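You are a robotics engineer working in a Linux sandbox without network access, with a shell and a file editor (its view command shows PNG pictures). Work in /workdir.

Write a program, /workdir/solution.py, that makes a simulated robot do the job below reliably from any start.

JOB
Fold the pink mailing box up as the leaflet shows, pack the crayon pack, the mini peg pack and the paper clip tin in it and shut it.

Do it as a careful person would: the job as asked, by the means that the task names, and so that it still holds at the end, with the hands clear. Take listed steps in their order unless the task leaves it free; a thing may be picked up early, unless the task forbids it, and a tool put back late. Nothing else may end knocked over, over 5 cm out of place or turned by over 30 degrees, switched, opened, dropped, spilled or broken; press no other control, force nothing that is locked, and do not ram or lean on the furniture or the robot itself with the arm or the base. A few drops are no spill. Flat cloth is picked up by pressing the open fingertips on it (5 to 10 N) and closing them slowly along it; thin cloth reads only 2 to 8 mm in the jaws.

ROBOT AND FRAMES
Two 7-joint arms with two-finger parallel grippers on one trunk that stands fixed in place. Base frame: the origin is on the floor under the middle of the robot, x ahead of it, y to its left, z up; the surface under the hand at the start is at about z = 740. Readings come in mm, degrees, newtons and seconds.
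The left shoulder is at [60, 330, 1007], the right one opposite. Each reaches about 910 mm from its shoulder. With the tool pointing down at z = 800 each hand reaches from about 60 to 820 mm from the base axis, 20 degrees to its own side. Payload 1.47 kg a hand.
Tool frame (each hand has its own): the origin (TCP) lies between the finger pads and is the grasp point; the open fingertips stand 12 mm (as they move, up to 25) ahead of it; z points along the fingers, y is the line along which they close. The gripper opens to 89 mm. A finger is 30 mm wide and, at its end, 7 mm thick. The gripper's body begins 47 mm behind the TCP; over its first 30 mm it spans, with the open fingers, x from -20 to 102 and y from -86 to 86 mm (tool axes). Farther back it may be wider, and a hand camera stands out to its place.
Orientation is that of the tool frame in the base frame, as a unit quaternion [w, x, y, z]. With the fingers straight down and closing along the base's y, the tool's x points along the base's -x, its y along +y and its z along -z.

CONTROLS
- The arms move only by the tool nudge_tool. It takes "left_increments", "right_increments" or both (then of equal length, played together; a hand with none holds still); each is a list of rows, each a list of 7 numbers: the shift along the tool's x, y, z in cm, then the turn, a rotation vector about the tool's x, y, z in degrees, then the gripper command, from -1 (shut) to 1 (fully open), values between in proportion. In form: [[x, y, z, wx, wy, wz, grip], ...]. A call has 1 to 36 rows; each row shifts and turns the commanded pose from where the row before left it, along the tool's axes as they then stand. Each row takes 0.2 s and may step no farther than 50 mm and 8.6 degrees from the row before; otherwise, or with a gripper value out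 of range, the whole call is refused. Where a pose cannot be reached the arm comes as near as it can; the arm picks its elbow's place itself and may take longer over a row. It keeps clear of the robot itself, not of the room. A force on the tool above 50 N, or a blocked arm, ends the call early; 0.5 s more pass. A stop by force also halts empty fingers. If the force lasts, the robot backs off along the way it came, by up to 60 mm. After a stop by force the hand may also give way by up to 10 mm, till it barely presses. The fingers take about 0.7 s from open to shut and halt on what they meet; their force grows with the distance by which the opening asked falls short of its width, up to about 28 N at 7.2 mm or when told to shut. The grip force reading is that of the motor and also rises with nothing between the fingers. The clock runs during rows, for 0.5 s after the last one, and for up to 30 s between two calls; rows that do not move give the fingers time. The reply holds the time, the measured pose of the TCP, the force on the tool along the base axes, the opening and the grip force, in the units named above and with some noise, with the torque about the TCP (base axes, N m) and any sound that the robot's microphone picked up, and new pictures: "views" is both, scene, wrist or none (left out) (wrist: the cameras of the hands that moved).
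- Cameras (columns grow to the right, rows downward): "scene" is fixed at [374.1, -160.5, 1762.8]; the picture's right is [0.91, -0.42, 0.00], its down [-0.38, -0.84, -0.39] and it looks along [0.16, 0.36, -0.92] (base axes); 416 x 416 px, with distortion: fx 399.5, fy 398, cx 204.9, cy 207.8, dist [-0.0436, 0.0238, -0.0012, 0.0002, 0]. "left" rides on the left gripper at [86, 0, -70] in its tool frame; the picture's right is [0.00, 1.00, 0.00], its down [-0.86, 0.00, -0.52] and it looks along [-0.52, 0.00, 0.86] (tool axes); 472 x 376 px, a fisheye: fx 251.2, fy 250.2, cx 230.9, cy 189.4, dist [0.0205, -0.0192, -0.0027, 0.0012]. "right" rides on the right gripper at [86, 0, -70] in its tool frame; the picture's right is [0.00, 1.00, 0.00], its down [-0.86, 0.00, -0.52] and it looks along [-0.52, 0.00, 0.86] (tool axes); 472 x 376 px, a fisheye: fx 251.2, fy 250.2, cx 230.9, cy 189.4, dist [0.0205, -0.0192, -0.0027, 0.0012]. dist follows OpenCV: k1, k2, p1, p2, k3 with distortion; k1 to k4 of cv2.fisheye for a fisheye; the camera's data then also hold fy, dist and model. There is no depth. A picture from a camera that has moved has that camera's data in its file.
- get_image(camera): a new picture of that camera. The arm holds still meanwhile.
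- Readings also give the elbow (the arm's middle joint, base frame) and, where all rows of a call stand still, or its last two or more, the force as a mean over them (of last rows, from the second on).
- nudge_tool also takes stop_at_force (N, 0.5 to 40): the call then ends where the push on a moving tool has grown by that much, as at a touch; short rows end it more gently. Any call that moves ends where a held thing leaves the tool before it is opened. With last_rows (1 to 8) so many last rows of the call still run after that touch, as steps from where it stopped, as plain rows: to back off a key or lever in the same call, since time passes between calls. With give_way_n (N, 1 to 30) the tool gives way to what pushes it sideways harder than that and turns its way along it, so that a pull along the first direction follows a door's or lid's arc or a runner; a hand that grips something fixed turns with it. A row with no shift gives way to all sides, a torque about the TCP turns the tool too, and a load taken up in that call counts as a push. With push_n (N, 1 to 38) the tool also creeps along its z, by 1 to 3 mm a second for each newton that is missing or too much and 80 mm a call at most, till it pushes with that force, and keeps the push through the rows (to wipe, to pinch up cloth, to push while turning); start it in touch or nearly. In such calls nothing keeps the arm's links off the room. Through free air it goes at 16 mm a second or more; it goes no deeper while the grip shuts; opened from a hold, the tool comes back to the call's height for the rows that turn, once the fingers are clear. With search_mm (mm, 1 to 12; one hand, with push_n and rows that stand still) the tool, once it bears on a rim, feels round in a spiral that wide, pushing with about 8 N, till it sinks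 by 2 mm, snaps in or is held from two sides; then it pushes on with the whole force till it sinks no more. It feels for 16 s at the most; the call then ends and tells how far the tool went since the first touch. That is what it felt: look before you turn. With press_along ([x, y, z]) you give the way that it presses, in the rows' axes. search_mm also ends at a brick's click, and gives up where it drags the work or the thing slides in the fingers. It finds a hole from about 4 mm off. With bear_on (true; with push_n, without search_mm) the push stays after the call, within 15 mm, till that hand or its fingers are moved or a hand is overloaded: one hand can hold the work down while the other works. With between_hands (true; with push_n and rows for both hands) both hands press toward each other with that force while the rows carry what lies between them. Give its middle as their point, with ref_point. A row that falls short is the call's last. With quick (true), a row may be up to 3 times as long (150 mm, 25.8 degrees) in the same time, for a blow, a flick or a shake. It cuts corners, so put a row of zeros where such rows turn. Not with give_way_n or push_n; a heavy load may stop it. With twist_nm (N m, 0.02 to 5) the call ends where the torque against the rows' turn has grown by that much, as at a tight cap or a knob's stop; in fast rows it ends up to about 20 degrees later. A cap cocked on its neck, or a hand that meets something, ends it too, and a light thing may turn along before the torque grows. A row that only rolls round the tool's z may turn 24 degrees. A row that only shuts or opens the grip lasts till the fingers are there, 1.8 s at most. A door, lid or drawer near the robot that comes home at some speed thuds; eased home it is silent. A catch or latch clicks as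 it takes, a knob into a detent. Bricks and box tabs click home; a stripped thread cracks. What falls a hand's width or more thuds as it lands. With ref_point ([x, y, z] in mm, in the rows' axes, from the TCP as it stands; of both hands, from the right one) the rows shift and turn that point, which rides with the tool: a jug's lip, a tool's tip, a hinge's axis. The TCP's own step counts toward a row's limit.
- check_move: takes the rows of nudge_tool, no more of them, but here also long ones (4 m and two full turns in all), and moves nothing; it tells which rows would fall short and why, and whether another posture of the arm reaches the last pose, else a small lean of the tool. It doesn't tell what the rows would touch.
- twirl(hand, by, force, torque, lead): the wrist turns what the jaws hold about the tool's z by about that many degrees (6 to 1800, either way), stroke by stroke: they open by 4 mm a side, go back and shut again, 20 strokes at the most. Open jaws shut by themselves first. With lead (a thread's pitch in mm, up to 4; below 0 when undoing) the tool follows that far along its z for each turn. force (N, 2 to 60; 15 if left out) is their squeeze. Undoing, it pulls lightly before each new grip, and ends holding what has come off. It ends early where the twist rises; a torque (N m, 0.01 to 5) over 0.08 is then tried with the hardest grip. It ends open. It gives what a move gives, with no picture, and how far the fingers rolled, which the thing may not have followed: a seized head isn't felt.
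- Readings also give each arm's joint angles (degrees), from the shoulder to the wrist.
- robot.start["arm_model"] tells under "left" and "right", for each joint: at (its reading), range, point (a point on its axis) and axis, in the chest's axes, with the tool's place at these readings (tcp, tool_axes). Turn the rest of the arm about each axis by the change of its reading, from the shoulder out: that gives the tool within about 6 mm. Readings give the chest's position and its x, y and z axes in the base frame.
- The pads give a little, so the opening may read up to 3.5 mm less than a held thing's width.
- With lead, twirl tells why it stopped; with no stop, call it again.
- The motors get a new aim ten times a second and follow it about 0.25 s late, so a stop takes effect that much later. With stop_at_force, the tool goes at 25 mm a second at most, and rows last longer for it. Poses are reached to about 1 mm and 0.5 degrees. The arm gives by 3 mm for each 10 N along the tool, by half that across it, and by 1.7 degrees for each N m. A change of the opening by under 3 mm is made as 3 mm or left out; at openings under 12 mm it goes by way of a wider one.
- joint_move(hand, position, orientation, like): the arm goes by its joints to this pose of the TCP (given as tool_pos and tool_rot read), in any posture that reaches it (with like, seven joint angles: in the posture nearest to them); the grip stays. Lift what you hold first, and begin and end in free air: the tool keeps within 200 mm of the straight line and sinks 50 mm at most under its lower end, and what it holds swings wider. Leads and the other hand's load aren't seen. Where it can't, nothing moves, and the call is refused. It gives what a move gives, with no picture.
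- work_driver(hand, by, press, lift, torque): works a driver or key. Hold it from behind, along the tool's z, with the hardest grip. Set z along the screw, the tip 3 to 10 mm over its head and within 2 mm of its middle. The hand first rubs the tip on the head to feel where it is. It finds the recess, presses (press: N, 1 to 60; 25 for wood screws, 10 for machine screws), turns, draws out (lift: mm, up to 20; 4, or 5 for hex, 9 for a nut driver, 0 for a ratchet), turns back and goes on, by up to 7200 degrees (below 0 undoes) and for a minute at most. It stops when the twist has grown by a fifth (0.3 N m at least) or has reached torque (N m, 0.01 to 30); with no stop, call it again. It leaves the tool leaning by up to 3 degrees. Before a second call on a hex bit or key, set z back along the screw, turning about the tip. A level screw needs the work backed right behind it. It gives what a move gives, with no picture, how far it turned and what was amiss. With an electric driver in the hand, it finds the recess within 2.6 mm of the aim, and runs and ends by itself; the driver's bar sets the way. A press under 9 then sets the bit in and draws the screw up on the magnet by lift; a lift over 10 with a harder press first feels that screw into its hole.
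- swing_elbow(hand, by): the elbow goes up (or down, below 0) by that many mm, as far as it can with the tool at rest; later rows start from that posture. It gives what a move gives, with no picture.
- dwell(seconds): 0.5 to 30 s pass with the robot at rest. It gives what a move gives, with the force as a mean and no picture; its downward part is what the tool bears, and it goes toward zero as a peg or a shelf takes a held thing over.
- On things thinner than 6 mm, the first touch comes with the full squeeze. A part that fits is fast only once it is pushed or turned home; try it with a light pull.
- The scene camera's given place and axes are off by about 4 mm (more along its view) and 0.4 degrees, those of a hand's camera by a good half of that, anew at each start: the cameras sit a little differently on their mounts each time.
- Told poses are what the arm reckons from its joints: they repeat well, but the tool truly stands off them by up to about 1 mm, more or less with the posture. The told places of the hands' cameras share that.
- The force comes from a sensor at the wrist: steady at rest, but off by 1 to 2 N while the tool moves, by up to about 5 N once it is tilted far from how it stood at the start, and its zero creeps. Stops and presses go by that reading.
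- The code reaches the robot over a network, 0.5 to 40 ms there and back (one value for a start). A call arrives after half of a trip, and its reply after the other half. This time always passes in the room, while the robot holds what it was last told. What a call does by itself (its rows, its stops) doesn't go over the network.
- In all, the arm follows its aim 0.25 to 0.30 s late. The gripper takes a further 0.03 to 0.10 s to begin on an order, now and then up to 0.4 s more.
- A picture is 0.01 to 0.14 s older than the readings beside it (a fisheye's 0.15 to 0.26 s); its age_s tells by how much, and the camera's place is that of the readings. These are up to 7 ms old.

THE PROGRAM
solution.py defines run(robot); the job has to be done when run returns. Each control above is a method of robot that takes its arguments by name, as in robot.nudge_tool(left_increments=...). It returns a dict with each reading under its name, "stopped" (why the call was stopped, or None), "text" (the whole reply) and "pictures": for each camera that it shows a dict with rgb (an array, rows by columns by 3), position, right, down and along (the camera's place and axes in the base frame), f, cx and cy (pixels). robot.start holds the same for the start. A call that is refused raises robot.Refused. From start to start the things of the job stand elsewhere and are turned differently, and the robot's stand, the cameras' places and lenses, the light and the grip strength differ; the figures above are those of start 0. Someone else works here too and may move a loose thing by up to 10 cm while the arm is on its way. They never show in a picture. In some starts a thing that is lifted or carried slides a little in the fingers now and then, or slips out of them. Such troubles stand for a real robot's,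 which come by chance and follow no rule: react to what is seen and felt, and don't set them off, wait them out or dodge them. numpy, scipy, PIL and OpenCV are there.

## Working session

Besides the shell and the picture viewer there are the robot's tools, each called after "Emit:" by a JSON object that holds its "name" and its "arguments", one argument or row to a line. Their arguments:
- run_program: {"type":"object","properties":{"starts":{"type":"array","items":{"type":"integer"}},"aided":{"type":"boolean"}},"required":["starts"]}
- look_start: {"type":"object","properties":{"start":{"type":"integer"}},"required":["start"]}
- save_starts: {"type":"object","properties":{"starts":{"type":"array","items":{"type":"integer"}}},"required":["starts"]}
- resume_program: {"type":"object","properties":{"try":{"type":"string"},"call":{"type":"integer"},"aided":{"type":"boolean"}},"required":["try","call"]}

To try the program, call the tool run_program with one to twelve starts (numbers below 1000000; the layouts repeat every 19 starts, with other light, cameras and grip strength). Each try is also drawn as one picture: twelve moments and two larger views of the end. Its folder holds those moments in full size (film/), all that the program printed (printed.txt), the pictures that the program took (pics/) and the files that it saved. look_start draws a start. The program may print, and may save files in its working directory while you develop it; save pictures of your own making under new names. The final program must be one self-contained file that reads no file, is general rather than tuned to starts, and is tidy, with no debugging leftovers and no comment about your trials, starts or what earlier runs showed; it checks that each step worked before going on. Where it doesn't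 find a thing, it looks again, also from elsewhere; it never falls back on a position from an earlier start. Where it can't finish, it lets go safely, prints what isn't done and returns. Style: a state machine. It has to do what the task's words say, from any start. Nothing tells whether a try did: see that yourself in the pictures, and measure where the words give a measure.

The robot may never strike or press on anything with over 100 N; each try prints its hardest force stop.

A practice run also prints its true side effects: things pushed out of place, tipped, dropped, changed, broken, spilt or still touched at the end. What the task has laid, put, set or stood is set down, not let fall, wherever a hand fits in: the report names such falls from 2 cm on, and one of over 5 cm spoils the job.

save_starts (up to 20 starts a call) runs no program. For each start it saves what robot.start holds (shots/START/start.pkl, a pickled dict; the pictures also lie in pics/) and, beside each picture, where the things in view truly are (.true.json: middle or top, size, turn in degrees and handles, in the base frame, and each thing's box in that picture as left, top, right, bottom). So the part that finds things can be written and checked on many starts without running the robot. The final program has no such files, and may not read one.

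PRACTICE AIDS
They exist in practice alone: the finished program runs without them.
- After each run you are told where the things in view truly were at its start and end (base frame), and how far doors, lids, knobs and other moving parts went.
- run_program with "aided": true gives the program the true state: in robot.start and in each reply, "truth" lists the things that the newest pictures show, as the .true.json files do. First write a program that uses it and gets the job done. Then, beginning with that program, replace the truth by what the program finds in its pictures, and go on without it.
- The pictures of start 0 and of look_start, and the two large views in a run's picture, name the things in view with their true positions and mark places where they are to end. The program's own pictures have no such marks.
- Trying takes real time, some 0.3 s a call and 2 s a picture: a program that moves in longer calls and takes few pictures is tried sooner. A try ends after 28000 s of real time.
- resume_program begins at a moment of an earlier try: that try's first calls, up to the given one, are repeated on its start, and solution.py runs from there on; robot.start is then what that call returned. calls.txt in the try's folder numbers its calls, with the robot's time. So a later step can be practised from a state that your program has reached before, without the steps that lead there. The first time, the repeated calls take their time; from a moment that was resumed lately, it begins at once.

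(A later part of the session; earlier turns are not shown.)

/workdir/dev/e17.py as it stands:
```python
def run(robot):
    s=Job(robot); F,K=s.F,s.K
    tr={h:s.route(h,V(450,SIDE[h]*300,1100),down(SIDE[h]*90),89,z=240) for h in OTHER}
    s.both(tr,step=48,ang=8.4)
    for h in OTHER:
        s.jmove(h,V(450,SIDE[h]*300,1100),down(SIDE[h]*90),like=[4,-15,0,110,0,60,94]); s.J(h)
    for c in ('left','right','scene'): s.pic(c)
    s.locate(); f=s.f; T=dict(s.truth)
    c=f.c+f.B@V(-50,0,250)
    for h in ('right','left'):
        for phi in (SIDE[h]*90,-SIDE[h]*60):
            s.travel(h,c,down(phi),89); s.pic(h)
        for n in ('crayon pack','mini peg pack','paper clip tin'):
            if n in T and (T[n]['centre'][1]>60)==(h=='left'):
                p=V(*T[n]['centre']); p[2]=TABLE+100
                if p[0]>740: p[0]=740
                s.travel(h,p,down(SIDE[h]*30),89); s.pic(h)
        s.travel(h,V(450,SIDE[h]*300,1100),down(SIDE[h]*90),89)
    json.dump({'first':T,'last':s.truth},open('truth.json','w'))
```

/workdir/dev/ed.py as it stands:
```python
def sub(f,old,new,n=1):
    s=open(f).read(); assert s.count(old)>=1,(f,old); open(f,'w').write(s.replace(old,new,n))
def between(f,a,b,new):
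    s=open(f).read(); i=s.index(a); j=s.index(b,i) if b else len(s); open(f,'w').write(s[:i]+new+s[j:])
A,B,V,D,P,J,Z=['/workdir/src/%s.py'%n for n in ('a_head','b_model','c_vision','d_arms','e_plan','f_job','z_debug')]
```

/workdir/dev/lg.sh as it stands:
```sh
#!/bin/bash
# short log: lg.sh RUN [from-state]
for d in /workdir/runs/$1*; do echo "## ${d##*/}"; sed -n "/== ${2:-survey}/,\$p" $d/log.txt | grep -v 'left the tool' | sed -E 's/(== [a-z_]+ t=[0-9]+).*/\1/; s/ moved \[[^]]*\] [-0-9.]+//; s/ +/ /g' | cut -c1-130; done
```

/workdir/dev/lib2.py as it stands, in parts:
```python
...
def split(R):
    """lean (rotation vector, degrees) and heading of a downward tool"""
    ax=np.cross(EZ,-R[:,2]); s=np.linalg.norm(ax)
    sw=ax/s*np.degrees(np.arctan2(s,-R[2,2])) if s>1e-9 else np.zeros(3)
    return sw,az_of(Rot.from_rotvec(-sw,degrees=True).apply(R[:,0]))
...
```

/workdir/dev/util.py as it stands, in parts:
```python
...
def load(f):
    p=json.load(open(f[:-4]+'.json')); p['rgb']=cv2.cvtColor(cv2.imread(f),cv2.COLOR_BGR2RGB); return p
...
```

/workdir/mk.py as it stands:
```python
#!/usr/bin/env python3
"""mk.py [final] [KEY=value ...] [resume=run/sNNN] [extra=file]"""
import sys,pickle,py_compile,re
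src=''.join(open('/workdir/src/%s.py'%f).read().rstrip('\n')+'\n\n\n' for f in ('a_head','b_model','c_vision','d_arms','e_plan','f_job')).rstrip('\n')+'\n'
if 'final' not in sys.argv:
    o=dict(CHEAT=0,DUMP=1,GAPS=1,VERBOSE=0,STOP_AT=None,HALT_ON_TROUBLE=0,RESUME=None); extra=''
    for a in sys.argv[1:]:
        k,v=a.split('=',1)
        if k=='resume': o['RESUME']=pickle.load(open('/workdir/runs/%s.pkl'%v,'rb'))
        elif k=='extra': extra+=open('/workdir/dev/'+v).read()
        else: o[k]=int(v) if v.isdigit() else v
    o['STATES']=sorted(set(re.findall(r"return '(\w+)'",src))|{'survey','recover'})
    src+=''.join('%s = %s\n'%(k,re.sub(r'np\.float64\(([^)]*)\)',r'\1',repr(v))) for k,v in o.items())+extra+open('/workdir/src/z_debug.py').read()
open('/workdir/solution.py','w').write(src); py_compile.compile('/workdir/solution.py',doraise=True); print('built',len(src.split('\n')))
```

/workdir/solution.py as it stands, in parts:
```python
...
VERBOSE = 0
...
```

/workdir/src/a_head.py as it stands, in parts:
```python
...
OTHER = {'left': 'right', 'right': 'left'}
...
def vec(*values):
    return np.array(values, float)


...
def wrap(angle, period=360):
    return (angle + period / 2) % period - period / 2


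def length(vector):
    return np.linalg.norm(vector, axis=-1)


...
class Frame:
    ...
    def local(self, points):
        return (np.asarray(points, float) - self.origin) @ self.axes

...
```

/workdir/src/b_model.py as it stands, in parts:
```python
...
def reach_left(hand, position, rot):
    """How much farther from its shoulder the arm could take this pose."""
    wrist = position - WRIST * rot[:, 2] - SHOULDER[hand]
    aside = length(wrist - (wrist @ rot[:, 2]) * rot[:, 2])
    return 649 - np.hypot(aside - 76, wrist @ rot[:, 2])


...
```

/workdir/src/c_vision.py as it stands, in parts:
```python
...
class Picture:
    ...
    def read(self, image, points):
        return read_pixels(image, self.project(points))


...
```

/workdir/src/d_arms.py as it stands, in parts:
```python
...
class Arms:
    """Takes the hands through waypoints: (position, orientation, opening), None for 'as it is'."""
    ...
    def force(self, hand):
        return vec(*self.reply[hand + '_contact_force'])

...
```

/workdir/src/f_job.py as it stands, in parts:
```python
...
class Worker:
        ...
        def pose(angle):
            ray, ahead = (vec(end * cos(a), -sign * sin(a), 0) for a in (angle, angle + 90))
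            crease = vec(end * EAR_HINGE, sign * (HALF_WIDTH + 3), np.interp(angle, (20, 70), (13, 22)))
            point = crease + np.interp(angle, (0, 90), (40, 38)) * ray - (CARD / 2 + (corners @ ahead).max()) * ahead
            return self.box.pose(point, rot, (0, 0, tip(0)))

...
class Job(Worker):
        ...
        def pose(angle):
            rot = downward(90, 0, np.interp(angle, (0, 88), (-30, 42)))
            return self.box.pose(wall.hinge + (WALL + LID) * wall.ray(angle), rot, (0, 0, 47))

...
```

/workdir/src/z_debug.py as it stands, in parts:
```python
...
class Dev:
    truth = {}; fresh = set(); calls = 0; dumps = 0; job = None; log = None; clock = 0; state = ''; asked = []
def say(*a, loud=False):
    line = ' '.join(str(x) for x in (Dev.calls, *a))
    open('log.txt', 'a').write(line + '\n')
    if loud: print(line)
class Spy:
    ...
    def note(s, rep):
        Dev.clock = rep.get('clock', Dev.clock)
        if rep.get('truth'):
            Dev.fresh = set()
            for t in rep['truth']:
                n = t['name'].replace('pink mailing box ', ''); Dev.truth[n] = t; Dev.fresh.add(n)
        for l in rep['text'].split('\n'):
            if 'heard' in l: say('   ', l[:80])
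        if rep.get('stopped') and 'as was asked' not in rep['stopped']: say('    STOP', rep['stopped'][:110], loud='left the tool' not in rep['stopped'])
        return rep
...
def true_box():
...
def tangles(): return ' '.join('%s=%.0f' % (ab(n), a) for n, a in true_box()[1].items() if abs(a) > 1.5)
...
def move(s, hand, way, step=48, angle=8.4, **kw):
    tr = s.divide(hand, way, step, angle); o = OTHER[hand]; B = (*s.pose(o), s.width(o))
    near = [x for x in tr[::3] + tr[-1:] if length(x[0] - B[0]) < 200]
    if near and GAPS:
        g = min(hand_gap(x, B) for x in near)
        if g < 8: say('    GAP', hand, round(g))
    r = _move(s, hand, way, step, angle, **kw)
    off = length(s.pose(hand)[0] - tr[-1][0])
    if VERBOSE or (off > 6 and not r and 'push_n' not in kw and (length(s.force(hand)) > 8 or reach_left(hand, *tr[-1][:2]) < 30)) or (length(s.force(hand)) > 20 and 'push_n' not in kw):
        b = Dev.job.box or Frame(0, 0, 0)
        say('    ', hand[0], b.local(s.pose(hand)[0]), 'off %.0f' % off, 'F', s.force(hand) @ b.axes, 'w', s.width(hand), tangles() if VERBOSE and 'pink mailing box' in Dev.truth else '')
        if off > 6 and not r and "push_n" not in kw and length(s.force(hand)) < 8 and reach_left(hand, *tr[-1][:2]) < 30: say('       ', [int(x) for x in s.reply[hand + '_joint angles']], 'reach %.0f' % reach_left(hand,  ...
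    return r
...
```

```bash
cd /workdir && dev/lg.sh 053_start7 fold_wings; cat dev/x4.py; ls runs | tail -20
```

```text
## 053_start7
203 == fold_wings t=440
210 m20 err [-0.9 -2. -0.4] 
225 m21 err [-1.2 -1.9 -0.5] W+ 92/89 
240 m22 err [-1.1 -0.3 -0.1] W- 87/86 
255 m23 err [-1.2 -1.9 -0.6] F 44/44 
255 == raise_back t=540
261 m24 err [ 1. -0.1 0.5] 
267 m25 err [1.5 0.6 0.3] 
270 m26 err [1.2 0.6 0.2] BE+ 87/89 BE- 85/91 
281 m27 err [2. 0.2 0.2] BE+ 103/97 BE- 102/100 
295 m28 err [0.9 0. 0.7] F 40/44 BW 34/35 
295 == pack t=625
297 look crayon miss 4 score 0.40 err [ 1. -2.] 0 in box [ 92.5 348.9 8. ] tilt 0
303 look crayon miss 4 score 0.39 err [ 1. -2.] 0 in box [287.5 235.8 8. ] tilt 0
305 look crayon miss 1 score 0.42 err [ 1. -1.] 0 in box [287.5 235.8 8. ] tilt 0
310 look crayon miss 3 score 0.21 err [-0.3 -1.7] 0 in box [-2.7 4.3 78. ] tilt 1
315 look crayon miss 1 score 0.37 err [ 0.7 -0.7] 1 in box [-3.7 3.3 11. ] tilt 0
315 == pack t=668
318 look mini p miss 5 score 0.40 err [0. 1.] 1 in box [-417.2 175.8 8. ] tilt 0
324 look mini p miss 6 score 0.31 err [2.7 4.1] 0 in box [-3.9 50.3 76. ] tilt 0
329 look mini p miss 5 score 0.40 err [-0.3 1.1] -1 in box [ 2.1 50.4 11. ] tilt 0
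329 == pack t=698
332 look paper miss 1 score 0.43 err [ 1. -1.5] 0 in box [167.9 219.7 8. ] tilt 0
337 look paper miss 0 score 0.27 err [ 1.7 -0.4] 0 in box [ -3.3 -48.7 76. ] tilt 0
342 look paper miss 1 score 0.43 err [ 0.7 -1.4] 0 in box [ -3.4 -47.7 11. ] tilt 0
342 == pack t=725
342 == lower_lid t=725
346 m29 err [ 0.5 -0.1 -0. ] F 40/44 
352 m30 err [ 1.4 0.9 -0.1] BE- 104/100 
355 == tuck_flap t=752
361 m31 err [-77.4 0.3 1.2] BE- 104/100 L 58/22 BW 90/68 the box is not where it was
361 TROUBLE tuck_flap the box is not where it was
361 END tuck_flap t=760 S+=89 S-=91 FE+=90 FE-=90 BE+=97 BE-=100 W+=89 W-=86 F=44 L=22 BW=68 FW=90 WT=79 IW=100
_mv0 = Arms.move
def _split(s, hand, way, step=48, angle=8.4, **kw):
    if Dev.state in SPLIT and len(way) > 3 and not kw.get('push_n') and step < 48:
        for w in way:
            _mv0(s, hand, [w], step, angle, **kw); b = Dev.job.box; o = OTHER[hand]
            say('      ', hand[0], b.local(s.pose(hand)[0]), 'F', s.force(hand) @ b.axes, o[0], b.local(s.pose(o)[0]), s.force(o) @ b.axes, 'box', b.local(true_box()[0].origin)[:2], tangles().split('BE-')[-1].split('FW')[0])
        return False
    return _mv0(s, hand, way, step, angle, **kw)
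Arms.move = _split
045_start4
045_start5
045_start6
045_start7
046_start2
047_start2
048_start2
049_start0
049_start17
049_start2
049_start7
050_start0
051_start0
052_start17
052_start2
052_start7
053_start17
053_start2
053_start7
054_start7
```

View /workdir/start0/pics/000_scene.png

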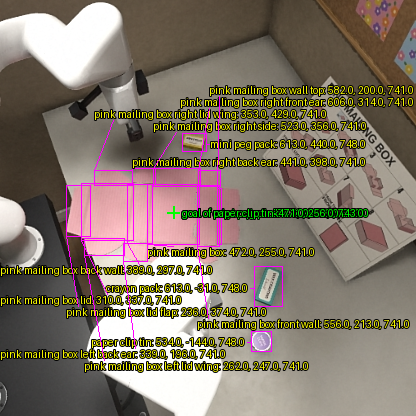

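```bash
cd /workdir && cat > dev/x5.py <<'EOF'
_w0 = Arms.wait
def _wait(s, seconds):
    _w0(s, seconds); b = Dev.job.box; tb = true_box()[0]
    say('      wait', *[x for h in OTHER for x in (h[0], tb.local(s.pose(h)[0]), s.force(h) @ b.axes)], 'box', b.local(tb.origin)[:2], '%.1f' % wrap(tb.angle - b.angle), tangles())
Arms.wait = _wait
EOF
./mk.py resume=053_start7/s203 STOP_AT=raise_back HALT_ON_TROUBLE=1 extra=x5.py VERBOSE=1
```

```text
built 1751
```

Emit:
{"name": "resume_program", "arguments": {
  "try": "053_start7",
  "call": 203,
  "aided": true
}}

```text
start 7: the program ran to its end; ended at 540 s after 52 calls; force stops 0; side effects: parcel lid is still touched; picture: runs/055_start7/film.png
truly, at the start (base frame, mm): pink mailing box middle [611.0, 41.0, 741.0], turned 101.0 degrees; crayon pack middle [851.0, -145.0, 748.0], turned -114.0 degrees; pink mailing box inside top [610.0, 41.0, 743.0], turned 101.0 degrees; mini peg pack middle [691.0, 369.0, 748.0], turned -127.0 degrees; paper clip tin middle [720.0, -217.0, 748.0], turned -105.0 degrees; pink mailing box right back ear middle [499.0, 134.0, 741.0], turned to 0.0 degrees (shut 90.0, open 0.0); pink mailing box right side middle [589.0, 152.0, 741.0], turned to -0.0 degrees (shut 90.0, open 0.0); pink mailing box left lid wing middle [450.0, -94.0, 741.0], turned to 0.0 degrees (shut 90.0, open 0.0); pink mailing box right lid wing middle [411.0, 105.0, 741.0], turned to 0.0 degrees (shut 90.0, open 0.0); pink mailing box left back ear middle [542.0, -87.0, 741.0], turned to 0.0 degrees (shut 90.0, open 0.0); pink mailing box lid middle [433.0, 6.0, 741.0], turned to -0.0 degrees (shut 90.0, open 0.0); pink mailing box lid flap middle [352.0, -10.0, 741.0], turned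 to 0.0 degrees (shut 90.0, open 0.0); pink mailing box right front ear middle [680.0, 170.0, 741.0], turned to -0.0 degrees (shut 90.0, open 0.0); pink mailing box back wall middle [520.0, 23.0, 741.0], turned to -0.0 degrees (shut 90.0, open 0.0); pink mailing box left side middle [633.0, -70.0, 741.0], turned to -0.0 degrees (shut 90.0, open 0.0); pink mailing box front wall middle [703.0, 59.0, 741.0], turned to -0.0 degrees (shut 90.0, open 0.0)
truly, at the end (base frame, mm): pink mailing box middle [508.0, -42.0, 742.0], turned -2.0 degrees; crayon pack middle [851.0, -145.0, 748.0], turned -114.0 degrees; pink mailing box inside top [508.0, -40.0, 743.0], turned -2.0 degrees; mini peg pack middle [691.0, 369.0, 748.0], turned -127.0 degrees; paper clip tin middle [720.0, -217.0, 748.0], turned -105.0 degrees; pink mailing box back wall middle [511.0, 51.0, 741.0], turned to -0.1 degrees (shut 90.0, open 0.0); pink mailing box lid middle [514.0, 139.0, 741.0], turned to 0.2 degrees (shut 90.0, open 0.0); pink mailing box left back ear middle [453.0, 23.0, 768.0], turned to 90.7 degrees (shut 90.0, open 0.0); pink mailing box right back ear middle [568.0, 20.0, 769.0], turned to 88.6 degrees (shut 90.0, open 0.0); pink mailing box left lid wing middle [431.0, 145.0, 761.0], turned to 86.8 degrees (shut 90.0, open 0.0); pink mailing box right lid wing middle [596.0, 139.0, 761.0], turned to 90.8 degrees (shut 90.0, open 0.0); pink mailing box lid flap middle [517.0, 216.0, 757.0], turned to 44.3 degrees (shut 90.0, open 0.0); pink mailing box left side middle [422.0, -39.0, 768.0], turned to 91.0 degrees (shut 90.0, open 0.0); pink mailing box right side middle [595.0, -45.0, 768.0], turned to 88.7 degrees (shut 90.0, open 0.0); pink mailing box inner wall middle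 [505.0, -101.0, 770.0], turned to 100.2 degrees (shut 90.0, open 0.0); pink mailing box wall top middle [505.0, -105.0, 795.0], turned to 78.9 degrees (shut 90.0, open 0.0)
truly, parts that move: pink mailing box right back ear turns from 90 (shut) to 0 (open) degrees: 0 at the start, -1.2 to 154.7 on the way, 88.6 at the end; pink mailing box right side turns from 90 (shut) to 0 (open) degrees: -0 at the start, -0 to 134.9 on the way, 88.7 at the end; pink mailing box left lid wing turns from 90 (shut) to 0 (open) degrees: 0 at the start, 0 to 148.1 on the way, 86.8 at the end; pink mailing box right lid wing turns from 90 (shut) to 0 (open) degrees: 0 at the start, 0 to 154.9 on the way, 90.8 at the end; pink mailing box left back ear turns from 90 (shut) to 0 (open) degrees: 0 at the start, -2.7 to 158.4 on the way, 90.7 at the end; pink mailing box lid turns from 90 (shut) to 0 (open) degrees: -0 at the start, -0.3 to 0.2 on the way, 0.2 at the end; pink mailing box lid flap turns from 90 (shut) to 0 (open) degrees: 0 at the start, 0 to 87.3 on the way, 44.3 at the end; pink mailing box right front ear turns from 90 (shut) to 0 (open) degrees: -0 at the start, -1.3 to 149.2 on the way, 89.6 at the end
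255 END raise_back t=540 S+=89 S-=91 FE+=90 FE-=90 BE+=89 BE-=91 W+=91 W-=87 F=44 FW=90 WT=79 IW=100
```

```bash
cd /workdir && sed -E 's/S\+=.*BE-=[0-9]+//; s/FW=.*//; s/ +/ /g' runs/055_start7/log.txt | cut -c1-170
```

```text
203 == fold_wings t=440 
204 r [-137.7 -0.3 55.9] off 0 F [0.2 0.4 0.1] w 0.0 
205 r [-138.4 0.7 38.3] off 1 F [-0.2 0.5 0.5] w 0.0 
206 r [-137.7 0.6 30.5] off 8 F [-0.2 0.5 0.7] w 0.0 
207 r [-139.5 2.3 29.7] off 3 F [ 7.6 -8.6 30.5] w 0.0 
208 l [-290. -0.8 149.8] off 1 F [-0.2 -0. 0. ] w 88.7 
210 m01 err [-1.4 -1.5 -0.3] moved [-3.3 2.2] -0.5 
211 l [-203.4 116.3 51.5] off 1 F [-0.2 0.5 0. ] w 39.4 
212 l [-202.6 115.1 32.2] off 1 F [-0.4 -0.2 0.2] w 39.4 
213 l [-202.3 115.4 26.5] off 7 F [-0. 0.3 0.1] w 39.4 
214 l [-203. 108.8 26.1] off 7 F [0.5 6.5 0. ] w 40.8 
215 l [-204.4 105.3 39.5] off 2 F [-1. 9.5 -0.6] w 41.1 W+=18 
216 l [-204.4 98.1 53.1] off 2 F [-1.3 8.7 2.6] w 41.1 W+=38 
217 l [-204.4 87.8 62.7] off 1 F [-1.4 7.7 5.5] w 41.1 W+=56 
218 l [-202.9 98.6 68.9] off 8 F [-0.1 0.2 -0.2] w 39.4 W+=24 
219 l [-202.1 130.1 36. ] off 1 F [-0.1 0.5 0.1] w 29.6 W+=24 
220 l [-202.2 49. 45.9] off 2 F [0.4 2.1 2.7] w 29.6 W+=152 
221 wait l [-202.2 48.4 44.9] [1. 1.4 2.6] r [-136.5 -0.3 29.8] [ 5.6 -6.9 29.2] box [0.2 3. ] 0.8 W+=155 
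222 l [-203.1 97.1 83. ] off 0 F [-0.1 0.6 -0.3] w 29.6 W+=91 
223 l [-289.4 -0.4 150.1] off 1 F [0.1 0.1 0.1] w 88.4 W+=91 
225 m02 err [-1.3 -2.4 -0.7] moved [0.2 3.4] 0.9 W+ 93/91 
226 l [-202.8 -115.5 52.5] off 0 F [-0.1 -0.2 -0.2] w 40.1 W+=91 
227 l [-202.7 -114.7 32. ] off 1 F [0.1 0.3 0.6] w 40.1 W+=91 
228 l [-201.9 -115.5 26.6] off 7 F [-0.2 -0.2 -0.2] w 40.1 W+=91 
229 l [-202.4 -108.1 26.1] off 7 F [ 0.5 -5.9 4.9] w 41.5 W+=91 
230 l [-204.7 -102.9 34.2] off 7 F [-2.6 -7.3 -1.2] w 41.5 W+=91 W-=11 
231 l [-205.3 -95.8 44.5] off 2 F [ -3.9 -10.6 1.2] w 42.2 W+=91 W-=25 
232 l [-205.5 -86. 57.8] off 4 F [ -5.2 -10.6 6.3] w 42.5 W+=91 W-=46 
233 l [-202.7 -97.2 71.6] off 6 F [0.1 0. 0. ] w 40.1 W+=91 W-=18 
234 l [-203. -129.3 35.5] off 1 F [-0.4 -0.3 -0.2] w 29.9 W+=91 W-=18 
235 l [-201.8 -47.8 45.1] off 2 F [ 0.6 -1.7 3.6] w 30.3 W+=91 W-=147 
236 wait l [-201.6 -54.8 45. ] [ 0.7 -1.2 3.3] r [-136.3 -0.9 29.8] [ 2.1 0.4 28.6] box [0.3 5.4] -0.5 W+=91 W-=148 
237 l [-203.1 -97.1 82.3] off 0 F [-0.4 -0. -0.2] w 29.9 W+=91 W-=87 
238 l [-289.7 1.3 149. ] off 2 F [ 0. -0.1 0. ] w 88.7 W+=91 W-=87 
240 m03 err [-1.4 -1.1 -0.3] moved [0.3 5.4] -0.5 W- 88/87 
241 l [-275.7 -0.9 52.1] off 1 F [-0.1 0.3 -0.2] w 40.1 W+=91 W-=87 
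242 l [-276.2 0.6 32.4] off 1 F [ 0.5 -0.1 -0.4] w 40.1 W+=91 W-=87 
243 l [-277.8 0.4 26.5] off 7 F [-0. 0.1 -0.2] w 40.1 W+=91 W-=87 
244 l [-267.3 1. 26.1] off 11 F [-5.4 -0.8 2.2] w 41.1 W+=91 W-=87 
245 l [-265. 1. 37.7] off 2 F [-9.8 0.9 -0.8] w 42.2 W+=91 W-=87 F=15 
246 l [-258.9 1. 50.4] off 1 F [-10.1 -1. 2.4] w 42.2 W+=91 W-=87 F=33 
247 l [-247.8 1. 62.7] off 3 F [-7.8 -1.6 6. ] w 41.5 W+=91 W-=87 F=54 
248 l [-258.7 0.1 71.9] off 6 F [ 0. -0.1 0.2] w 40.1 W+=91 W-=87 F=23 
249 l [-290.8 0.3 35.2] off 0 F [-0.3 -0.4 -0.1] w 29.9 W+=91 W-=87 F=23 
250 l [-238.4 0.4 62.5] off 1 F [-3.1 -1.3 0.7] w 30.9 W+=91 W-=87 F=87 
251 wait l [-239.8 0.7 62.5] [-3.1 -1.5 0.9] r [-136.3 -0.9 29.8] [ 2.3 0.3 28.8] box [1.4 1.1] 0.3 W+=91 W-=87 F=87 
252 l [-271.7 0.6 74.6] off 1 F [ 0.2 -0.6 -0.2] w 29.9 W+=91 W-=87 F=44 
253 l [-289.7 0.5 150.1] off 1 F [-0.5 0.5 -0.1] w 88.7 W+=91 W-=87 F=44 
255 m04 err [-1.8 -0.3 0. ] moved [1.4 1.1] 0.3 F 45/44 
255 END raise_back t=540 W+=91 W-=87 F=44 
```

```bash
cd /workdir && sed -E 's/S\+=.*BE-=[0-9]+//; s/FW=.*//; s/ +/ /g' runs/054_start7/log.txt | cut -c1-190 | tail -32; grep -n "width" runs/054_start7/calls.txt | tail -3 | cut -c1-300; tail -3 runs/054_start7/calls.txt | cut -c1-300
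```

```text
342 == lower_lid t=725 W+=89 W-=86 F=44 BW=35 
346 m01 err [ 0.4 -0.2 0.1] moved [-1. 0.5] -0.2 BE- 104/100 F 40/44 
352 m02 err [ 1.9 1. -0.1] moved [-0.6 0.3] -0.1 BE- 104/100 
354 l [-239.7 0.5 59. ] F [ 0.3 -0.6 0. ] r [72.3 -0.8 73.9] [ 2.1 -5.1 18.1] box [-1.9 -0.5] =100 W+=89 W-=86 F=44 BW=35 
355 l [-229.2 -0. 83.8] F [-0.1 -1. -0.3] r [72.4 -0.8 73.9] [ 2.4 -5.2 18.2] box [-1.9 -0.5] =100 W+=89 W-=86 F=44 BW=35 
356 l [-214.9 0.3 106.5] F [-0.1 -0.6 -0.2] r [72.4 -0.7 73.9] [ 2.3 -5.1 18. ] box [-1.9 -0.5] =100 W+=89 W-=86 F=44 BW=35 
357 l [-197.4 -0.1 126.4] F [-0.3 -1. -0.3] r [72.4 -0.7 73.9] [ 2.1 -4.5 17.3] box [-1.9 -0.5] =100 W+=89 W-=86 F=44 L=2 BW=35 
358 l [-177.5 0.3 142.6] F [ 0.3 -0.2 -0.5] r [72.4 -0.6 73.9] [ 2. -4.7 17.7] box [-1.9 -0.5] =100 W+=89 W-=86 F=44 L=2 BW=35 
359 l [-157.4 0.5 155.2] F [-0.4 -0.7 -0.5] r [72.5 -0.6 73.9] [ 2. -4.5 17.5] box [-1.9 -0.5] =100 W+=89 W-=86 F=44 L=4 BW=35 
360 l [-135.3 0.1 163.8] F [ 0. -0.8 -0.6] r [72.4 -0.5 73.9] [ 2.1 -4.5 17.7] box [-1.9 -0.5] =100 W+=89 W-=86 F=44 L=5 BW=35 
361 l [-112.2 0. 169.5] F [-0.5 -1.3 -0.1] r [72.4 -0.5 73.9] [ 2. -4.4 17.4] box [-1.9 -0.5] =100 W+=89 W-=86 F=44 L=6 BW=35 
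362 l [-88.2 0.3 171.5] F [-0.3 -0.9 0. ] r [72.4 -0.4 73.9] [ 2. -4. 17.3] box [-1.9 -0.5] =100 W+=89 W-=86 F=44 L=7 BW=35 
363 l [-76. 0.3 163.9] F [-0.6 -1.2 -0.2] r [72.5 -0.4 73.9] [ 2.5 -4.7 18.2] box [-1.9 -0.5] =100 W+=89 W-=86 F=44 L=7 BW=35 
364 l [-65.7 0.3 151.9] F [-1. 0.2 0.8] r [72.5 -0.4 74. ] [ 2.7 -4.6 18. ] box [-1.9 -0.5] =100 W+=89 W-=86 F=44 L=15 BW=35 
365 l [-69.3 0.3 133.9] F [-1.4 -0. 0.6] r [72.6 -0.4 73.9] [ 3.2 -5.2 18.6] box [-1.9 -0.2] =100 W+=89 W-=86 F=44 L=21 BW=91 
366 l [-71.9 -0.2 117.3] F [-1. -1.7 0.9] r [72.5 -0.3 74. ] [ 2.4 -4. 17.6] box [-1.9 -0.2] =100 W+=89 W-=86 F=44 L=28 BW=91 
367 l [-74.5 0.6 98.8] F [-0.6 -0.1 1.8] r [72.5 -0.3 74. ] [ 2.7 -4.2 17.4] box [-1.9 -0.2] =100 W+=89 W-=86 F=44 L=33 BW=91 
368 l [-69.5 0.4 94.2] F [-1.6 -1.1 1.2] r [72.5 -0.2 74. ] [ 2.7 -4.1 17.2] box [-1.9 -0.2] =100 W+=89 W-=86 F=44 L=39 BW=91 
369 l [-66.5 1.4 92.9] F [-4.3 -4.3 10.6] r [72.5 -0.2 74. ] [ 2.5 -3.6 16.7] box [-1.9 -0.2] =100 W+=89 W-=86 F=44 L=39 BW=91 
370 l [-63. 2.5 85.7] F [-1.8 0. 5.1] r [72.1 -0.1 74. ] [ 2.5 -3.6 17.3] box [-1.9 -0.2] =100 W+=89 W-=86 F=44 L=39 BW=91 
371 l [-60.6 2.2 78.6] F [-1.8 0. 4.7] r [72.2 -0.1 74. ] [ 2.9 -3.9 17.7] box [-1.9 -0.2] =100 W+=89 W-=86 F=44 L=39 BW=91 
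371 END tuck_flap t=760 W+=89 W-=86 F=44 L=39 BW=91 
369 758.9 s nudge_tool
370 760.1 s nudge_tool
371 760.9 s nudge_tool
```

```bash
cd /workdir && dev/lg.sh 053_start17 fold_sides; tail -3 runs/053_start17/log.txt;  dev/lg.sh 053_start2 pack; ./mk.py resume=053_start17/s154 STOP_AT=roll_front HALT_ON_TROUBLE=1 VERBOSE=1
```

```text
## 053_start17
86 == fold_sides t=191
93 m08 err [-2.4 1.3 -0.6] 
108 m09 err [-1.4 2.1 -1. ] S+ 79/79 
108 == fold_front_ears t=244
117 m10 err [-1.3 1.1 -0.4] 
124 m11 err [-2.2 3.1 -1.4] S+ 76/72 FE+ 88/87 
131 m12 err [-2.1 3. -1.5] S+ 76/72 FE- 85/86 
131 == fold_back_ears t=295
140 m13 err [-2.1 -0.8 -1.3] 
147 m14 err [-1.9 0.2 -0.5] BE+ 92/92 
154 m15 err [-2.2 -1.3 -1.2] FE- 91/86 BE- 92/90 
154 == raise_front t=347
163 m16 err [-1.8 -0.1 -0.5] 
164 TROUBLE raise_front the right hand does not get there
164 END raise_front t=363 S+=68 S-=68 FE+=86 FE-=86 BE+=94 BE-=92
163  m16 err [-1.8 -0.1 -0.5] moved [3.  1.6] 1.2 
164 TROUBLE raise_front the right hand does not get there
164 END raise_front t=363 S+=68 S-=68 FE+=86 FE-=86 BE+=94 BE-=92
## 053_start2
287 == pack t=609
289 look crayon miss 5 score 0.44 err [ 0. -1.] 0 in box [175.9 264.9 8. ] tilt 0
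294 look crayon miss 4 score 0.24 err [-0.9 -3. ] -2 in box [-4. 3.9 76. ] tilt 0
299 look crayon miss 4 score 0.39 err [-0.9 -1. ] 1 in box [-6. 4.8 11. ] tilt 0
299 == pack t=634
302 look mini p miss 13 score 0.43 err [0. 1.5] 0 in box [-169. 324.1 8. ] tilt 0
304 look mini p miss 1 score 0.42 err [0. 0.5] 0 in box [-169. 324.1 8. ] tilt 0
310 look mini p miss 87 score 0.47 err [-1. 0.] 0 in box [-173.2 306.9 8. ] tilt 0
312 look mini p miss 1 score 0.42 err [0. 1.] 0 in box [-173.2 306.9 8. ] tilt 0
318 look mini p miss 72 score 0.46 err [-1. 0.] 0 in box [-176.6 291.7 8. ] tilt 0
320 look mini p miss 1 score 0.42 err [0. 1.] 0 in box [-176.6 291.7 8. ] tilt 0
326 look mini p miss 58 score 0.45 err [-1. 1.] 0 in box [-179. 278.6 8. ] tilt 0
328 look mini p miss 1 score 0.41 err [0. 1.] 0 in box [-179. 278.6 8. ] tilt 0
334 look mini p miss 47 score 0.43 err [0. 1.] -2 in box [-182.4 265.4 8. ] tilt 0
336 look mini p miss 2 score 0.42 err [0. 1.] 0 in box [-182.4 265.4 8. ] tilt 0
342 look mini p miss 32 score 0.41 err [0. 0.] 0 in box [-184.9 252.3 8. ] tilt 0
342 TROUBLE pack the mini peg pack cannot be gripped
342 END pack t=704 S+=91 S-=89 FE+=90 FE-=90 BE+=90 BE-=91 W+=91 W-=83 F=44 BW=35 FW=90 WT=79 IW=100
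built 1746
```

Emit:
{"name": "resume_program", "arguments": {
  "try": "053_start17",
  "call": 154,
  "aided": true
}}

```text
start 17: the program ran to its end; ended at 363 s after 10 calls; force stops 0; side effects: parcel is still touched; parcel right back ear is still touched; parcel left back ear is still touched; picture: runs/056_start17/film.png
truly, at the start (base frame, mm): pink mailing box middle [595.0, 8.0, 741.0], turned 4.0 degrees; crayon pack middle [551.0, -288.0, 748.0], turned -48.0 degrees; pink mailing box inside top [595.0, 10.0, 743.0], turned 4.0 degrees; mini peg pack middle [603.0, 374.0, 748.0], turned -173.0 degrees; paper clip tin middle [866.0, -221.0, 748.0], turned 48.0 degrees; pink mailing box left lid wing middle [481.0, 185.0, 741.0], turned to 0.0 degrees (shut 90.0, open 0.0); pink mailing box left back ear middle [476.0, 93.0, 741.0], turned to 0.0 degrees (shut 90.0, open 0.0); pink mailing box lid middle [582.0, 189.0, 741.0], turned to -0.0 degrees (shut 90.0, open 0.0); pink mailing box lid flap middle [577.0, 272.0, 741.0], turned to 0.0 degrees (shut 90.0, open 0.0); pink mailing box back wall middle [589.0, 101.0, 741.0], turned to -0.0 degrees (shut 90.0, open 0.0); pink mailing box left side middle [482.0, 0.0, 741.0], turned to -0.0 degrees (shut 90.0, open 0.0); pink mailing box left front ear middle [489.0, -92.0, 741.0], turned to -0.0 degrees (shut 90.0, open 0.0); pink mailing box right lid wing middle [684.0, 199.0, 741.0], turned to 0.0 degrees (shut 90.0, open 0.0); pink mailing box inner wall middle [606.0, -144.0, 741.0], turned to -0.0 degrees (shut 90.0, open 0.0); pink mailing box right back ear middle [701.0, 108.0, 741.0], turned to 0.0 degrees (shut 90.0, open 0.0); pink mailing box wall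 top middle [604.0, -115.0, 741.0], turned to -0.0 degrees (shut 90.0, open 0.0)
truly, at the end (base frame, mm): pink mailing box middle [465.0, -42.0, 741.0], turned -1.0 degrees; crayon pack middle [551.0, -311.0, 748.0], turned -48.0 degrees; pink mailing box inside top [465.0, -41.0, 743.0], turned -1.0 degrees; mini peg pack middle [603.0, 374.0, 748.0], turned -173.0 degrees; paper clip tin middle [866.0, -221.0, 748.0], turned 48.0 degrees; pink mailing box back wall middle [467.0, 51.0, 741.0], turned to 0.2 degrees (shut 90.0, open 0.0); pink mailing box right back ear middle [536.0, 17.0, 777.0], turned to 93.8 degrees (shut 90.0, open 0.0); pink mailing box right front ear middle [533.0, -109.0, 777.0], turned to 86.4 degrees (shut 90.0, open 0.0); pink mailing box left back ear middle [397.0, 21.0, 777.0], turned to 92.1 degrees (shut 90.0, open 0.0); pink mailing box right side middle [562.0, -45.0, 766.0], turned to 68.2 degrees (shut 90.0, open 0.0); pink mailing box left side middle [369.0, -40.0, 766.0], turned to 67.5 degrees (shut 90.0, open 0.0); pink mailing box left front ear middle [394.0, -106.0, 777.0], turned to 85.6 degrees (shut 90.0, open 0.0); pink mailing box front wall middle [463.0, -136.0, 742.0], turned to 0.1 degrees (shut 90.0, open 0.0); pink mailing box lid middle [469.0, 139.0, 742.0], turned to -0.0 degrees (shut 90.0, open 0.0); pink mailing box wall top middle [463.0, -166.0, 742.0], turned to -0.0 degrees (shut 90.0, open 0.0); pink mailing box inner wall middle [462.0, -195.0, 742.0], turned to -0.0 degrees (shut 90.0, open 0.0)
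truly, parts that move: pink mailing box left lid wing turns from 90 (shut) to 0 (open) degrees: 0 at the start, 0 to 0 on the way, 0 at the end; pink mailing box left back ear turns from 90 (shut) to 0 (open) degrees: 0 at the start, 0 to 154.7 on the way, 92.1 at the end; pink mailing box lid turns from 90 (shut) to 0 (open) degrees: -0 at the start, -0.3 to -0 on the way, -0 at the end; pink mailing box lid flap turns from 90 (shut) to 0 (open) degrees: 0 at the start, 0 to 0 on the way, 0 at the end; pink mailing box back wall turns from 90 (shut) to 0 (open) degrees: -0 at the start, -0 to 0.3 on the way, 0.2 at the end; pink mailing box left side turns from 90 (shut) to 0 (open) degrees: -0 at the start, -0 to 128 on the way, 67.5 at the end; pink mailing box left front ear turns from 90 (shut) to 0 (open) degrees: -0 at the start, -0 to 147.7 on the way, 85.6 at the end; pink mailing box right lid wing turns from 90 (shut) to 0 (open) degrees: 0 at the start, 0 to 0 on the way, 0 at the end
164 END raise_front t=362 S+=68 S-=68 FE+=86 FE-=86 BE+=94 BE-=92
```

```bash
cd /workdir && sed -E 's/S\+=.*BE-=[0-9]+//; s/FW=.*//; s/ +/ /g' runs/056_start17/log.txt | cut -c1-330 | tail -32
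```

```text
154 == raise_front t=347 
155 r [44.7 5. 44.3] off 16 F [ 0.3 -0.1 -0.4] w 0.0 
156 r [302.3 -23.2 219.8] off 1 F [ 0.4 -0.3 0. ] w 88.8 
157 l [-45.2 0.6 55.8] off 1 F [-0.1 0.2 -0.1] w 0.0 
158 l [-43.6 0.2 38.4] off 1 F [0.1 0.3 0.5] w 0.0 
159 l [-43.4 0.9 31.8] off 8 F [-0.1 -0.1 0.7] w 0.0 
160 l [-41.9 3.2 31. ] off 3 F [-3.4 -8. 29.8] w 0.0 
161 r [130.1 -0.2 150.2] off 0 F [ 0.2 -0.3 0. ] w 88.8 
163 m01 err [-2.3 -1.3 -0. ] moved [3.1 1.4] 1.2 
164 r [ 51.9 70. 106.7] off 86 F [ 0.3 0. -0.3] w 0.0 
164 TROUBLE raise_front the right hand does not get there
164 END raise_front t=362 
```

View /workdir/runs/056_start17/film.png

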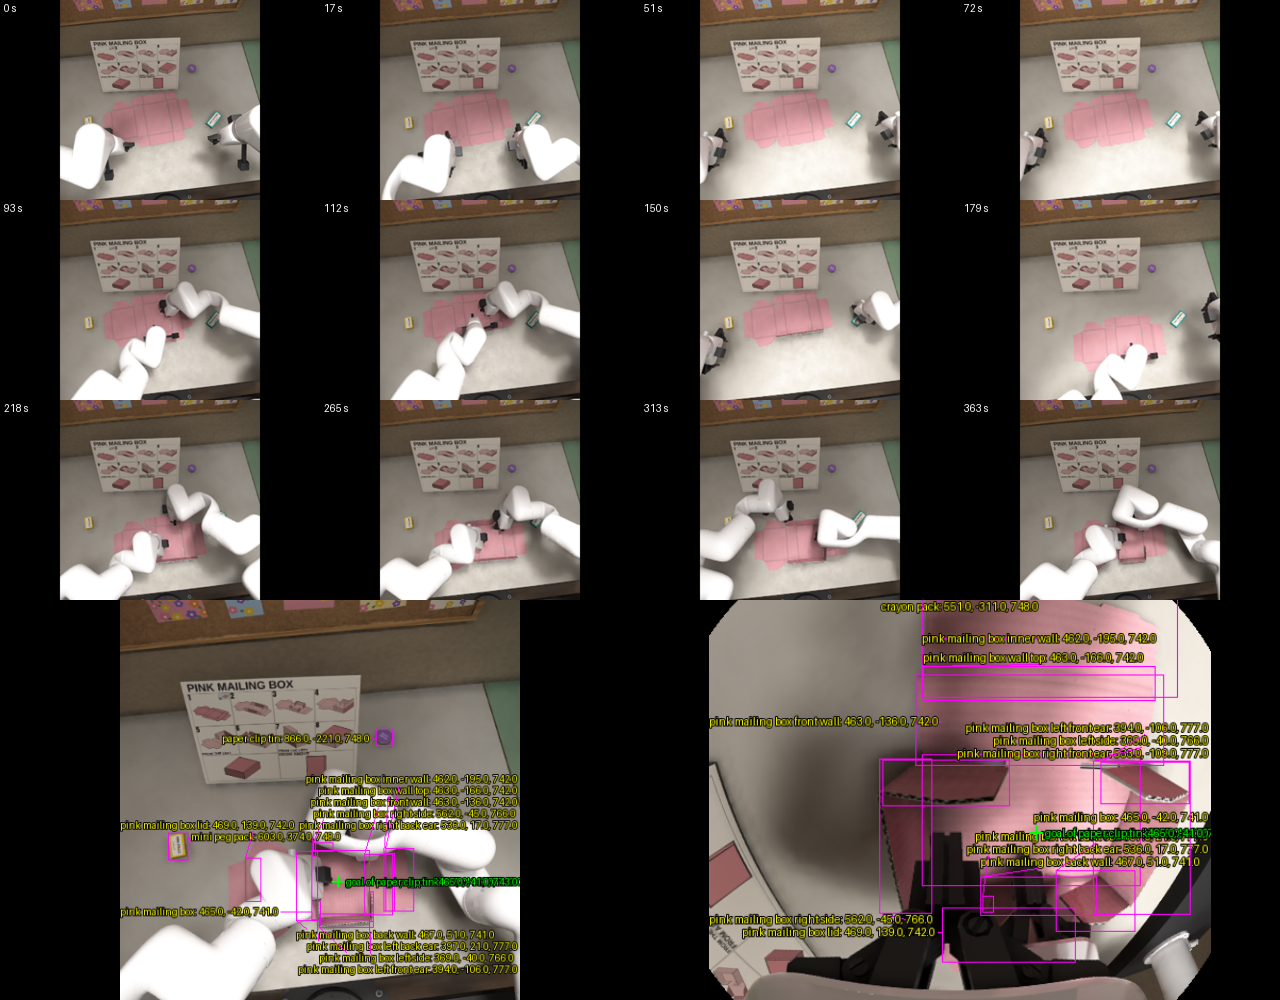

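```bash
cd /workdir && python3 - <<'EOF'
exec(open('dev/ed.py').read())
sub(Z,"""if off > 6 and not r and "push_n" not in kw and length(s.force(hand)) < 8 and reach_left(hand, *tr[-1][:2]) < 30: say(""","""if off > 6 and not r and "push_n" not in kw and length(s.force(hand)) < 8 and (off > 20 or reach_left(hand, *tr[-1][:2]) < 30): say(""")
sub(Z,"if VERBOSE or (off > 6","if VERBOSE or (off > 22 and not r and 'push_n' not in kw) or (off > 6")
sub(Z,"[:260]","[:500]")
EOF
./mk.py resume=053_start17/s154 STOP_AT=roll_front HALT_ON_TROUBLE=1
```

```text
built 1746
```

Emit:
{"name": "resume_program", "arguments": {
  "try": "053_start17",
  "call": 154,
  "aided": true
}}

```text
start 17: the program ran to its end; ended at 362 s after 10 calls; force stops 0; side effects: parcel is still touched; parcel right back ear is still touched; parcel left back ear is still touched; picture: runs/057_start17/film.png
truly, at the start (base frame, mm): pink mailing box middle [595.0, 8.0, 741.0], turned 4.0 degrees; crayon pack middle [551.0, -288.0, 748.0], turned -48.0 degrees; pink mailing box inside top [595.0, 10.0, 743.0], turned 4.0 degrees; mini peg pack middle [603.0, 374.0, 748.0], turned -173.0 degrees; paper clip tin middle [866.0, -221.0, 748.0], turned 48.0 degrees; pink mailing box left lid wing middle [481.0, 185.0, 741.0], turned to 0.0 degrees (shut 90.0, open 0.0); pink mailing box left back ear middle [476.0, 93.0, 741.0], turned to 0.0 degrees (shut 90.0, open 0.0); pink mailing box lid middle [582.0, 189.0, 741.0], turned to -0.0 degrees (shut 90.0, open 0.0); pink mailing box lid flap middle [577.0, 272.0, 741.0], turned to 0.0 degrees (shut 90.0, open 0.0); pink mailing box back wall middle [589.0, 101.0, 741.0], turned to -0.0 degrees (shut 90.0, open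 0.0); pink mailing box left side middle [482.0, 0.0, 741.0], turned to -0.0 degrees (shut 90.0, open 0.0); pink mailing box left front ear middle [489.0, -92.0, 741.0], turned to -0.0 degrees (shut 90.0, open 0.0); pink mailing box right lid wing middle [684.0, 199.0, 741.0], turned to 0.0 degrees (shut 90.0, open 0.0); pink mailing box inner wall middle [606.0, -144.0, 741.0], turned to -0.0 degrees (shut 90.0, open 0.0); pink mailing box right back ear middle [701.0, 108.0, 741.0], turned to 0.0 degrees (shut 90.0, open 0.0); pink mailing box wall top middle [604.0, -115.0, 741.0], turned to -0.0 degrees (shut 90.0, open 0.0)
truly, at the end (base frame, mm): pink mailing box middle [466.0, -43.0, 741.0], turned -1.0 degrees; crayon pack middle [551.0, -311.0, 748.0], turned -48.0 degrees; pink mailing box inside top [466.0, -41.0, 743.0], turned -1.0 degrees; mini peg pack middle [603.0, 374.0, 748.0], turned -173.0 degrees; paper clip tin middle [866.0, -221.0, 748.0], turned 48.0 degrees; pink mailing box back wall middle [468.0, 51.0, 741.0], turned to 0.2 degrees (shut 90.0, open 0.0); pink mailing box right back ear middle [536.0, 18.0, 777.0], turned to 92.9 degrees (shut 90.0, open 0.0); pink mailing box right front ear middle [533.0, -109.0, 777.0], turned to 86.4 degrees (shut 90.0, open 0.0); pink mailing box left back ear middle [397.0, 21.0, 777.0], turned to 91.4 degrees (shut 90.0, open 0.0); pink mailing box right side middle [562.0, -45.0, 766.0], turned to 69.0 degrees (shut 90.0, open 0.0); pink mailing box left side middle [369.0, -41.0, 766.0], turned to 66.9 degrees (shut 90.0, open 0.0); pink mailing box left front ear middle [395.0, -107.0, 777.0], turned to 85.6 degrees (shut 90.0, open 0.0); pink mailing box front wall middle [464.0, -136.0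, 742.0], turned to 0.1 degrees (shut 90.0, open 0.0); pink mailing box lid middle [470.0, 139.0, 742.0], turned to -0.0 degrees (shut 90.0, open 0.0); pink mailing box wall top middle [463.0, -166.0, 742.0], turned to -0.0 degrees (shut 90.0, open 0.0); pink mailing box inner wall middle [463.0, -195.0, 742.0], turned to -0.0 degrees (shut 90.0, open 0.0)
truly, parts that move: pink mailing box left lid wing turns from 90 (shut) to 0 (open) degrees: 0 at the start, 0 to 0 on the way, 0 at the end; pink mailing box left back ear turns from 90 (shut) to 0 (open) degrees: 0 at the start, 0 to 91.4 on the way, 91.4 at the end; pink mailing box lid turns from 90 (shut) to 0 (open) degrees: -0 at the start, -0.1 to -0 on the way, -0 at the end; pink mailing box lid flap turns from 90 (shut) to 0 (open) degrees: 0 at the start, 0 to 0 on the way, 0 at the end; pink mailing box back wall turns from 90 (shut) to 0 (open) degrees: -0 at the start, -0 to 0.2 on the way, 0.2 at the end; pink mailing box left side turns from 90 (shut) to 0 (open) degrees: -0 at the start, -0 to 66.9 on the way, 66.9 at the end; pink mailing box left front ear turns from 90 (shut) to 0 (open) degrees: -0 at the start, -0 to 85.7 on the way, 85.6 at the end; pink mailing box right lid wing turns from 90 (shut) to 0 (open) degrees: 0 at the start, 0 to 0 on the way, 0 at the end
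164 END raise_front t=362 S+=69 S-=67 FE+=86 FE-=86 BE+=93 BE-=91
```

```bash
cd /workdir && tail -5 runs/057_start17/log.txt
```

```text
163  m01 err [-2.2 -0.8  0.1] moved [3.  1.6] 1.2 
164      r [ 51.9  69.5 106.1] off 86 F [ 0.5  0.2 -0.3] w 0.0 
164         [175, -81, -88, 69, 97, -94, -23] reach 125 
164 TROUBLE raise_front the right hand does not get there
164 END raise_front t=362 S+=69 S-=67 FE+=86 FE-=86 BE+=93 BE-=91
```

```bash
cd /workdir && python3 - <<'EOF'
exec(open('dev/ed.py').read())
sub(Z,"        for l in rep['text'].split('\\n'):","""        for h in OTHER:
            if h + '_joint angles' in rep:
                j = vec(*rep[h + '_joint angles']); old = Dev.joints.get(h)
                if JOINTS and (old is None or np.abs(j - old)[:6].max() > JOINTS):
                    Dev.joints[h] = j; say('      J', h[0], j.astype(int), 'tcp', vec(*rep[h + '_tool_pos']).astype(int), 'elbow', vec(*rep[h + '_elbow']).astype(int))
        for l in rep['text'].split('\\n'):""")
sub(Z,"truth = {}; fresh","joints = {}; truth = {}; fresh")
sub('mk.py',"VERBOSE=0,","VERBOSE=0,JOINTS=0,")
EOF
./mk.py resume=053_start17/s086 STOP_AT=raise_front HALT_ON_TROUBLE=1 JOINTS=15; python3 -c "
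import pickle
d=pickle.load(open('shots/0/start.pkl','rb'))
print([j['range'] for j in d['arm_model']['right']['joints']] if 'joints' in d['arm_model']['right'] else d['arm_model']['right'])"
```

```text
built 1752
{'at': [37.52, -11.41, 1.4, 113.74, 0.32, 77.53, -141.07], 'range': [[-175.0, 175.0], [-116.0, 118.0], [-175.0, 175.0], [-3.0, 181.0], [-175.0, 175.0], [-95.0, 178.0], [-175.0, 175.0]], 'point': [[60.0, -330.0, 0.0], [60.0, -330.0, 0.0], [14.0, -365.3, 287.2], [54.1, -332.9, 297.6], [327.3, -112.4, 300.1], [327.3, -112.4, 300.1], [386.7, -64.6, 203.3]], 'axis': [[0.0, 0.0, 1.0], [-0.6091, 0.7931, 0.0], [-0.1569, -0.1205, 0.9802], [-0.6279, 0.7783, -0.0048], [0.761, 0.6126, -0.2136], [-0.627, 0.779, 0.0006], [0.0014, 0.0019, -1.0]], 'slides': [False, False, False, False, False, False, False], 'tcp': [386.9, -64.3, 53.5], 'tool_axes': [[-1.0, 0.0017, -0.0014], [0.0017, 1.0, 0.0019], [0.0014, 0.0019, -1.0]]}
```

Emit:
{"name": "resume_program", "arguments": {
  "try": "053_start17",
  "call": 86,
  "aided": true
}}

```text
start 17: the program ran to its end; ended at 358 s after 83 calls; force stops 0; side effects: parcel is still touched; picture: runs/058_start17/film.png
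truly, at the start (base frame, mm): pink mailing box middle [595.0, 8.0, 741.0], turned 4.0 degrees; crayon pack middle [551.0, -288.0, 748.0], turned -48.0 degrees; pink mailing box inside top [595.0, 10.0, 743.0], turned 4.0 degrees; mini peg pack middle [603.0, 374.0, 748.0], turned -173.0 degrees; paper clip tin middle [866.0, -221.0, 748.0], turned 48.0 degrees; pink mailing box left lid wing middle [481.0, 185.0, 741.0], turned to 0.0 degrees (shut 90.0, open 0.0); pink mailing box left back ear middle [476.0, 93.0, 741.0], turned to 0.0 degrees (shut 90.0, open 0.0); pink mailing box lid middle [582.0, 189.0, 741.0], turned to -0.0 degrees (shut 90.0, open 0.0); pink mailing box lid flap middle [577.0, 272.0, 741.0], turned to 0.0 degrees (shut 90.0, open 0.0); pink mailing box back wall middle [589.0, 101.0, 741.0], turned to -0.0 degrees (shut 90.0, open 0.0); pink mailing box left side middle [482.0, 0.0, 741.0], turned to -0.0 degrees (shut 90.0, open 0.0); pink mailing box left front ear middle [489.0, -92.0, 741.0], turned to -0.0 degrees (shut 90.0, open 0.0); pink mailing box right lid wing middle [684.0, 199.0, 741.0], turned to 0.0 degrees (shut 90.0, open 0.0); pink mailing box inner wall middle [606.0, -144.0, 741.0], turned to -0.0 degrees (shut 90.0, open 0.0); pink mailing box right back ear middle [701.0, 108.0, 741.0], turned to 0.0 degrees (shut 90.0, open 0.0); pink mailing box wall top middle [604.0, -115.0, 741.0], turned to -0.0 degrees (shut 90.0, open 0.0)
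truly, at the end (base frame, mm): pink mailing box middle [469.0, -44.0, 741.0], turned -1.0 degrees; crayon pack middle [551.0, -311.0, 748.0], turned -48.0 degrees; pink mailing box inside top [469.0, -42.0, 743.0], turned -1.0 degrees; mini peg pack middle [603.0, 374.0, 748.0], turned -173.0 degrees; paper clip tin middle [866.0, -221.0, 748.0], turned 48.0 degrees; pink mailing box front wall middle [467.0, -137.0, 741.0], turned to 0.1 degrees (shut 90.0, open 0.0); pink mailing box right front ear middle [536.0, -110.0, 777.0], turned to 86.1 degrees (shut 90.0, open 0.0); pink mailing box left front ear middle [399.0, -107.0, 777.0], turned to 87.2 degrees (shut 90.0, open 0.0); pink mailing box wall top middle [466.0, -167.0, 742.0], turned to -0.0 degrees (shut 90.0, open 0.0); pink mailing box right side middle [565.0, -46.0, 766.0], turned to 68.6 degrees (shut 90.0, open 0.0); pink mailing box left side middle [373.0, -42.0, 766.0], turned to 69.1 degrees (shut 90.0, open 0.0); pink mailing box inner wall middle [466.0, -196.0, 742.0], turned to -0.0 degrees (shut 90.0, open 0.0); pink mailing box right back ear middle [539.0, 18.0, 777.0], turned to 90.3 degrees (shut 90.0, open 0.0); pink mailing box left back ear middle [402.0, 20.0, 777.0], turned to 92.2 degrees (shut 90.0, open 0.0); pink mailing box back wall middle [471.0, 50.0, 741.0], turned to 0.0 degrees (shut 90.0, open 0.0); pink mailing box lid middle [473.0, 138.0, 741.0], turned to -0.0 degrees (shut 90.0, open 0.0)
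truly, parts that move: pink mailing box left lid wing turns from 90 (shut) to 0 (open) degrees: 0 at the start, 0 to 0 on the way, 0 at the end; pink mailing box left back ear turns from 90 (shut) to 0 (open) degrees: 0 at the start, -7.3 to 158.4 on the way, 92.2 at the end; pink mailing box lid turns from 90 (shut) to 0 (open) degrees: -0 at the start, -0.3 to -0 on the way, -0 at the end; pink mailing box lid flap turns from 90 (shut) to 0 (open) degrees: 0 at the start, 0 to 0 on the way, 0 at the end; pink mailing box back wall turns from 90 (shut) to 0 (open) degrees: -0 at the start, -0 to 0.3 on the way, 0 at the end; pink mailing box left side turns from 90 (shut) to 0 (open) degrees: -0 at the start, -0 to 138.2 on the way, 69.1 at the end; pink mailing box left front ear turns from 90 (shut) to 0 (open) degrees: -0 at the start, -7.3 to 150.4 on the way, 87.2 at the end; pink mailing box right lid wing turns from 90 (shut) to 0 (open) degrees: 0 at the start, 0 to 0 on the way, 0 at the end
169 END raise_front t=357 S+=69 S-=69 FE+=86 FE-=87 BE+=90 BE-=92
```

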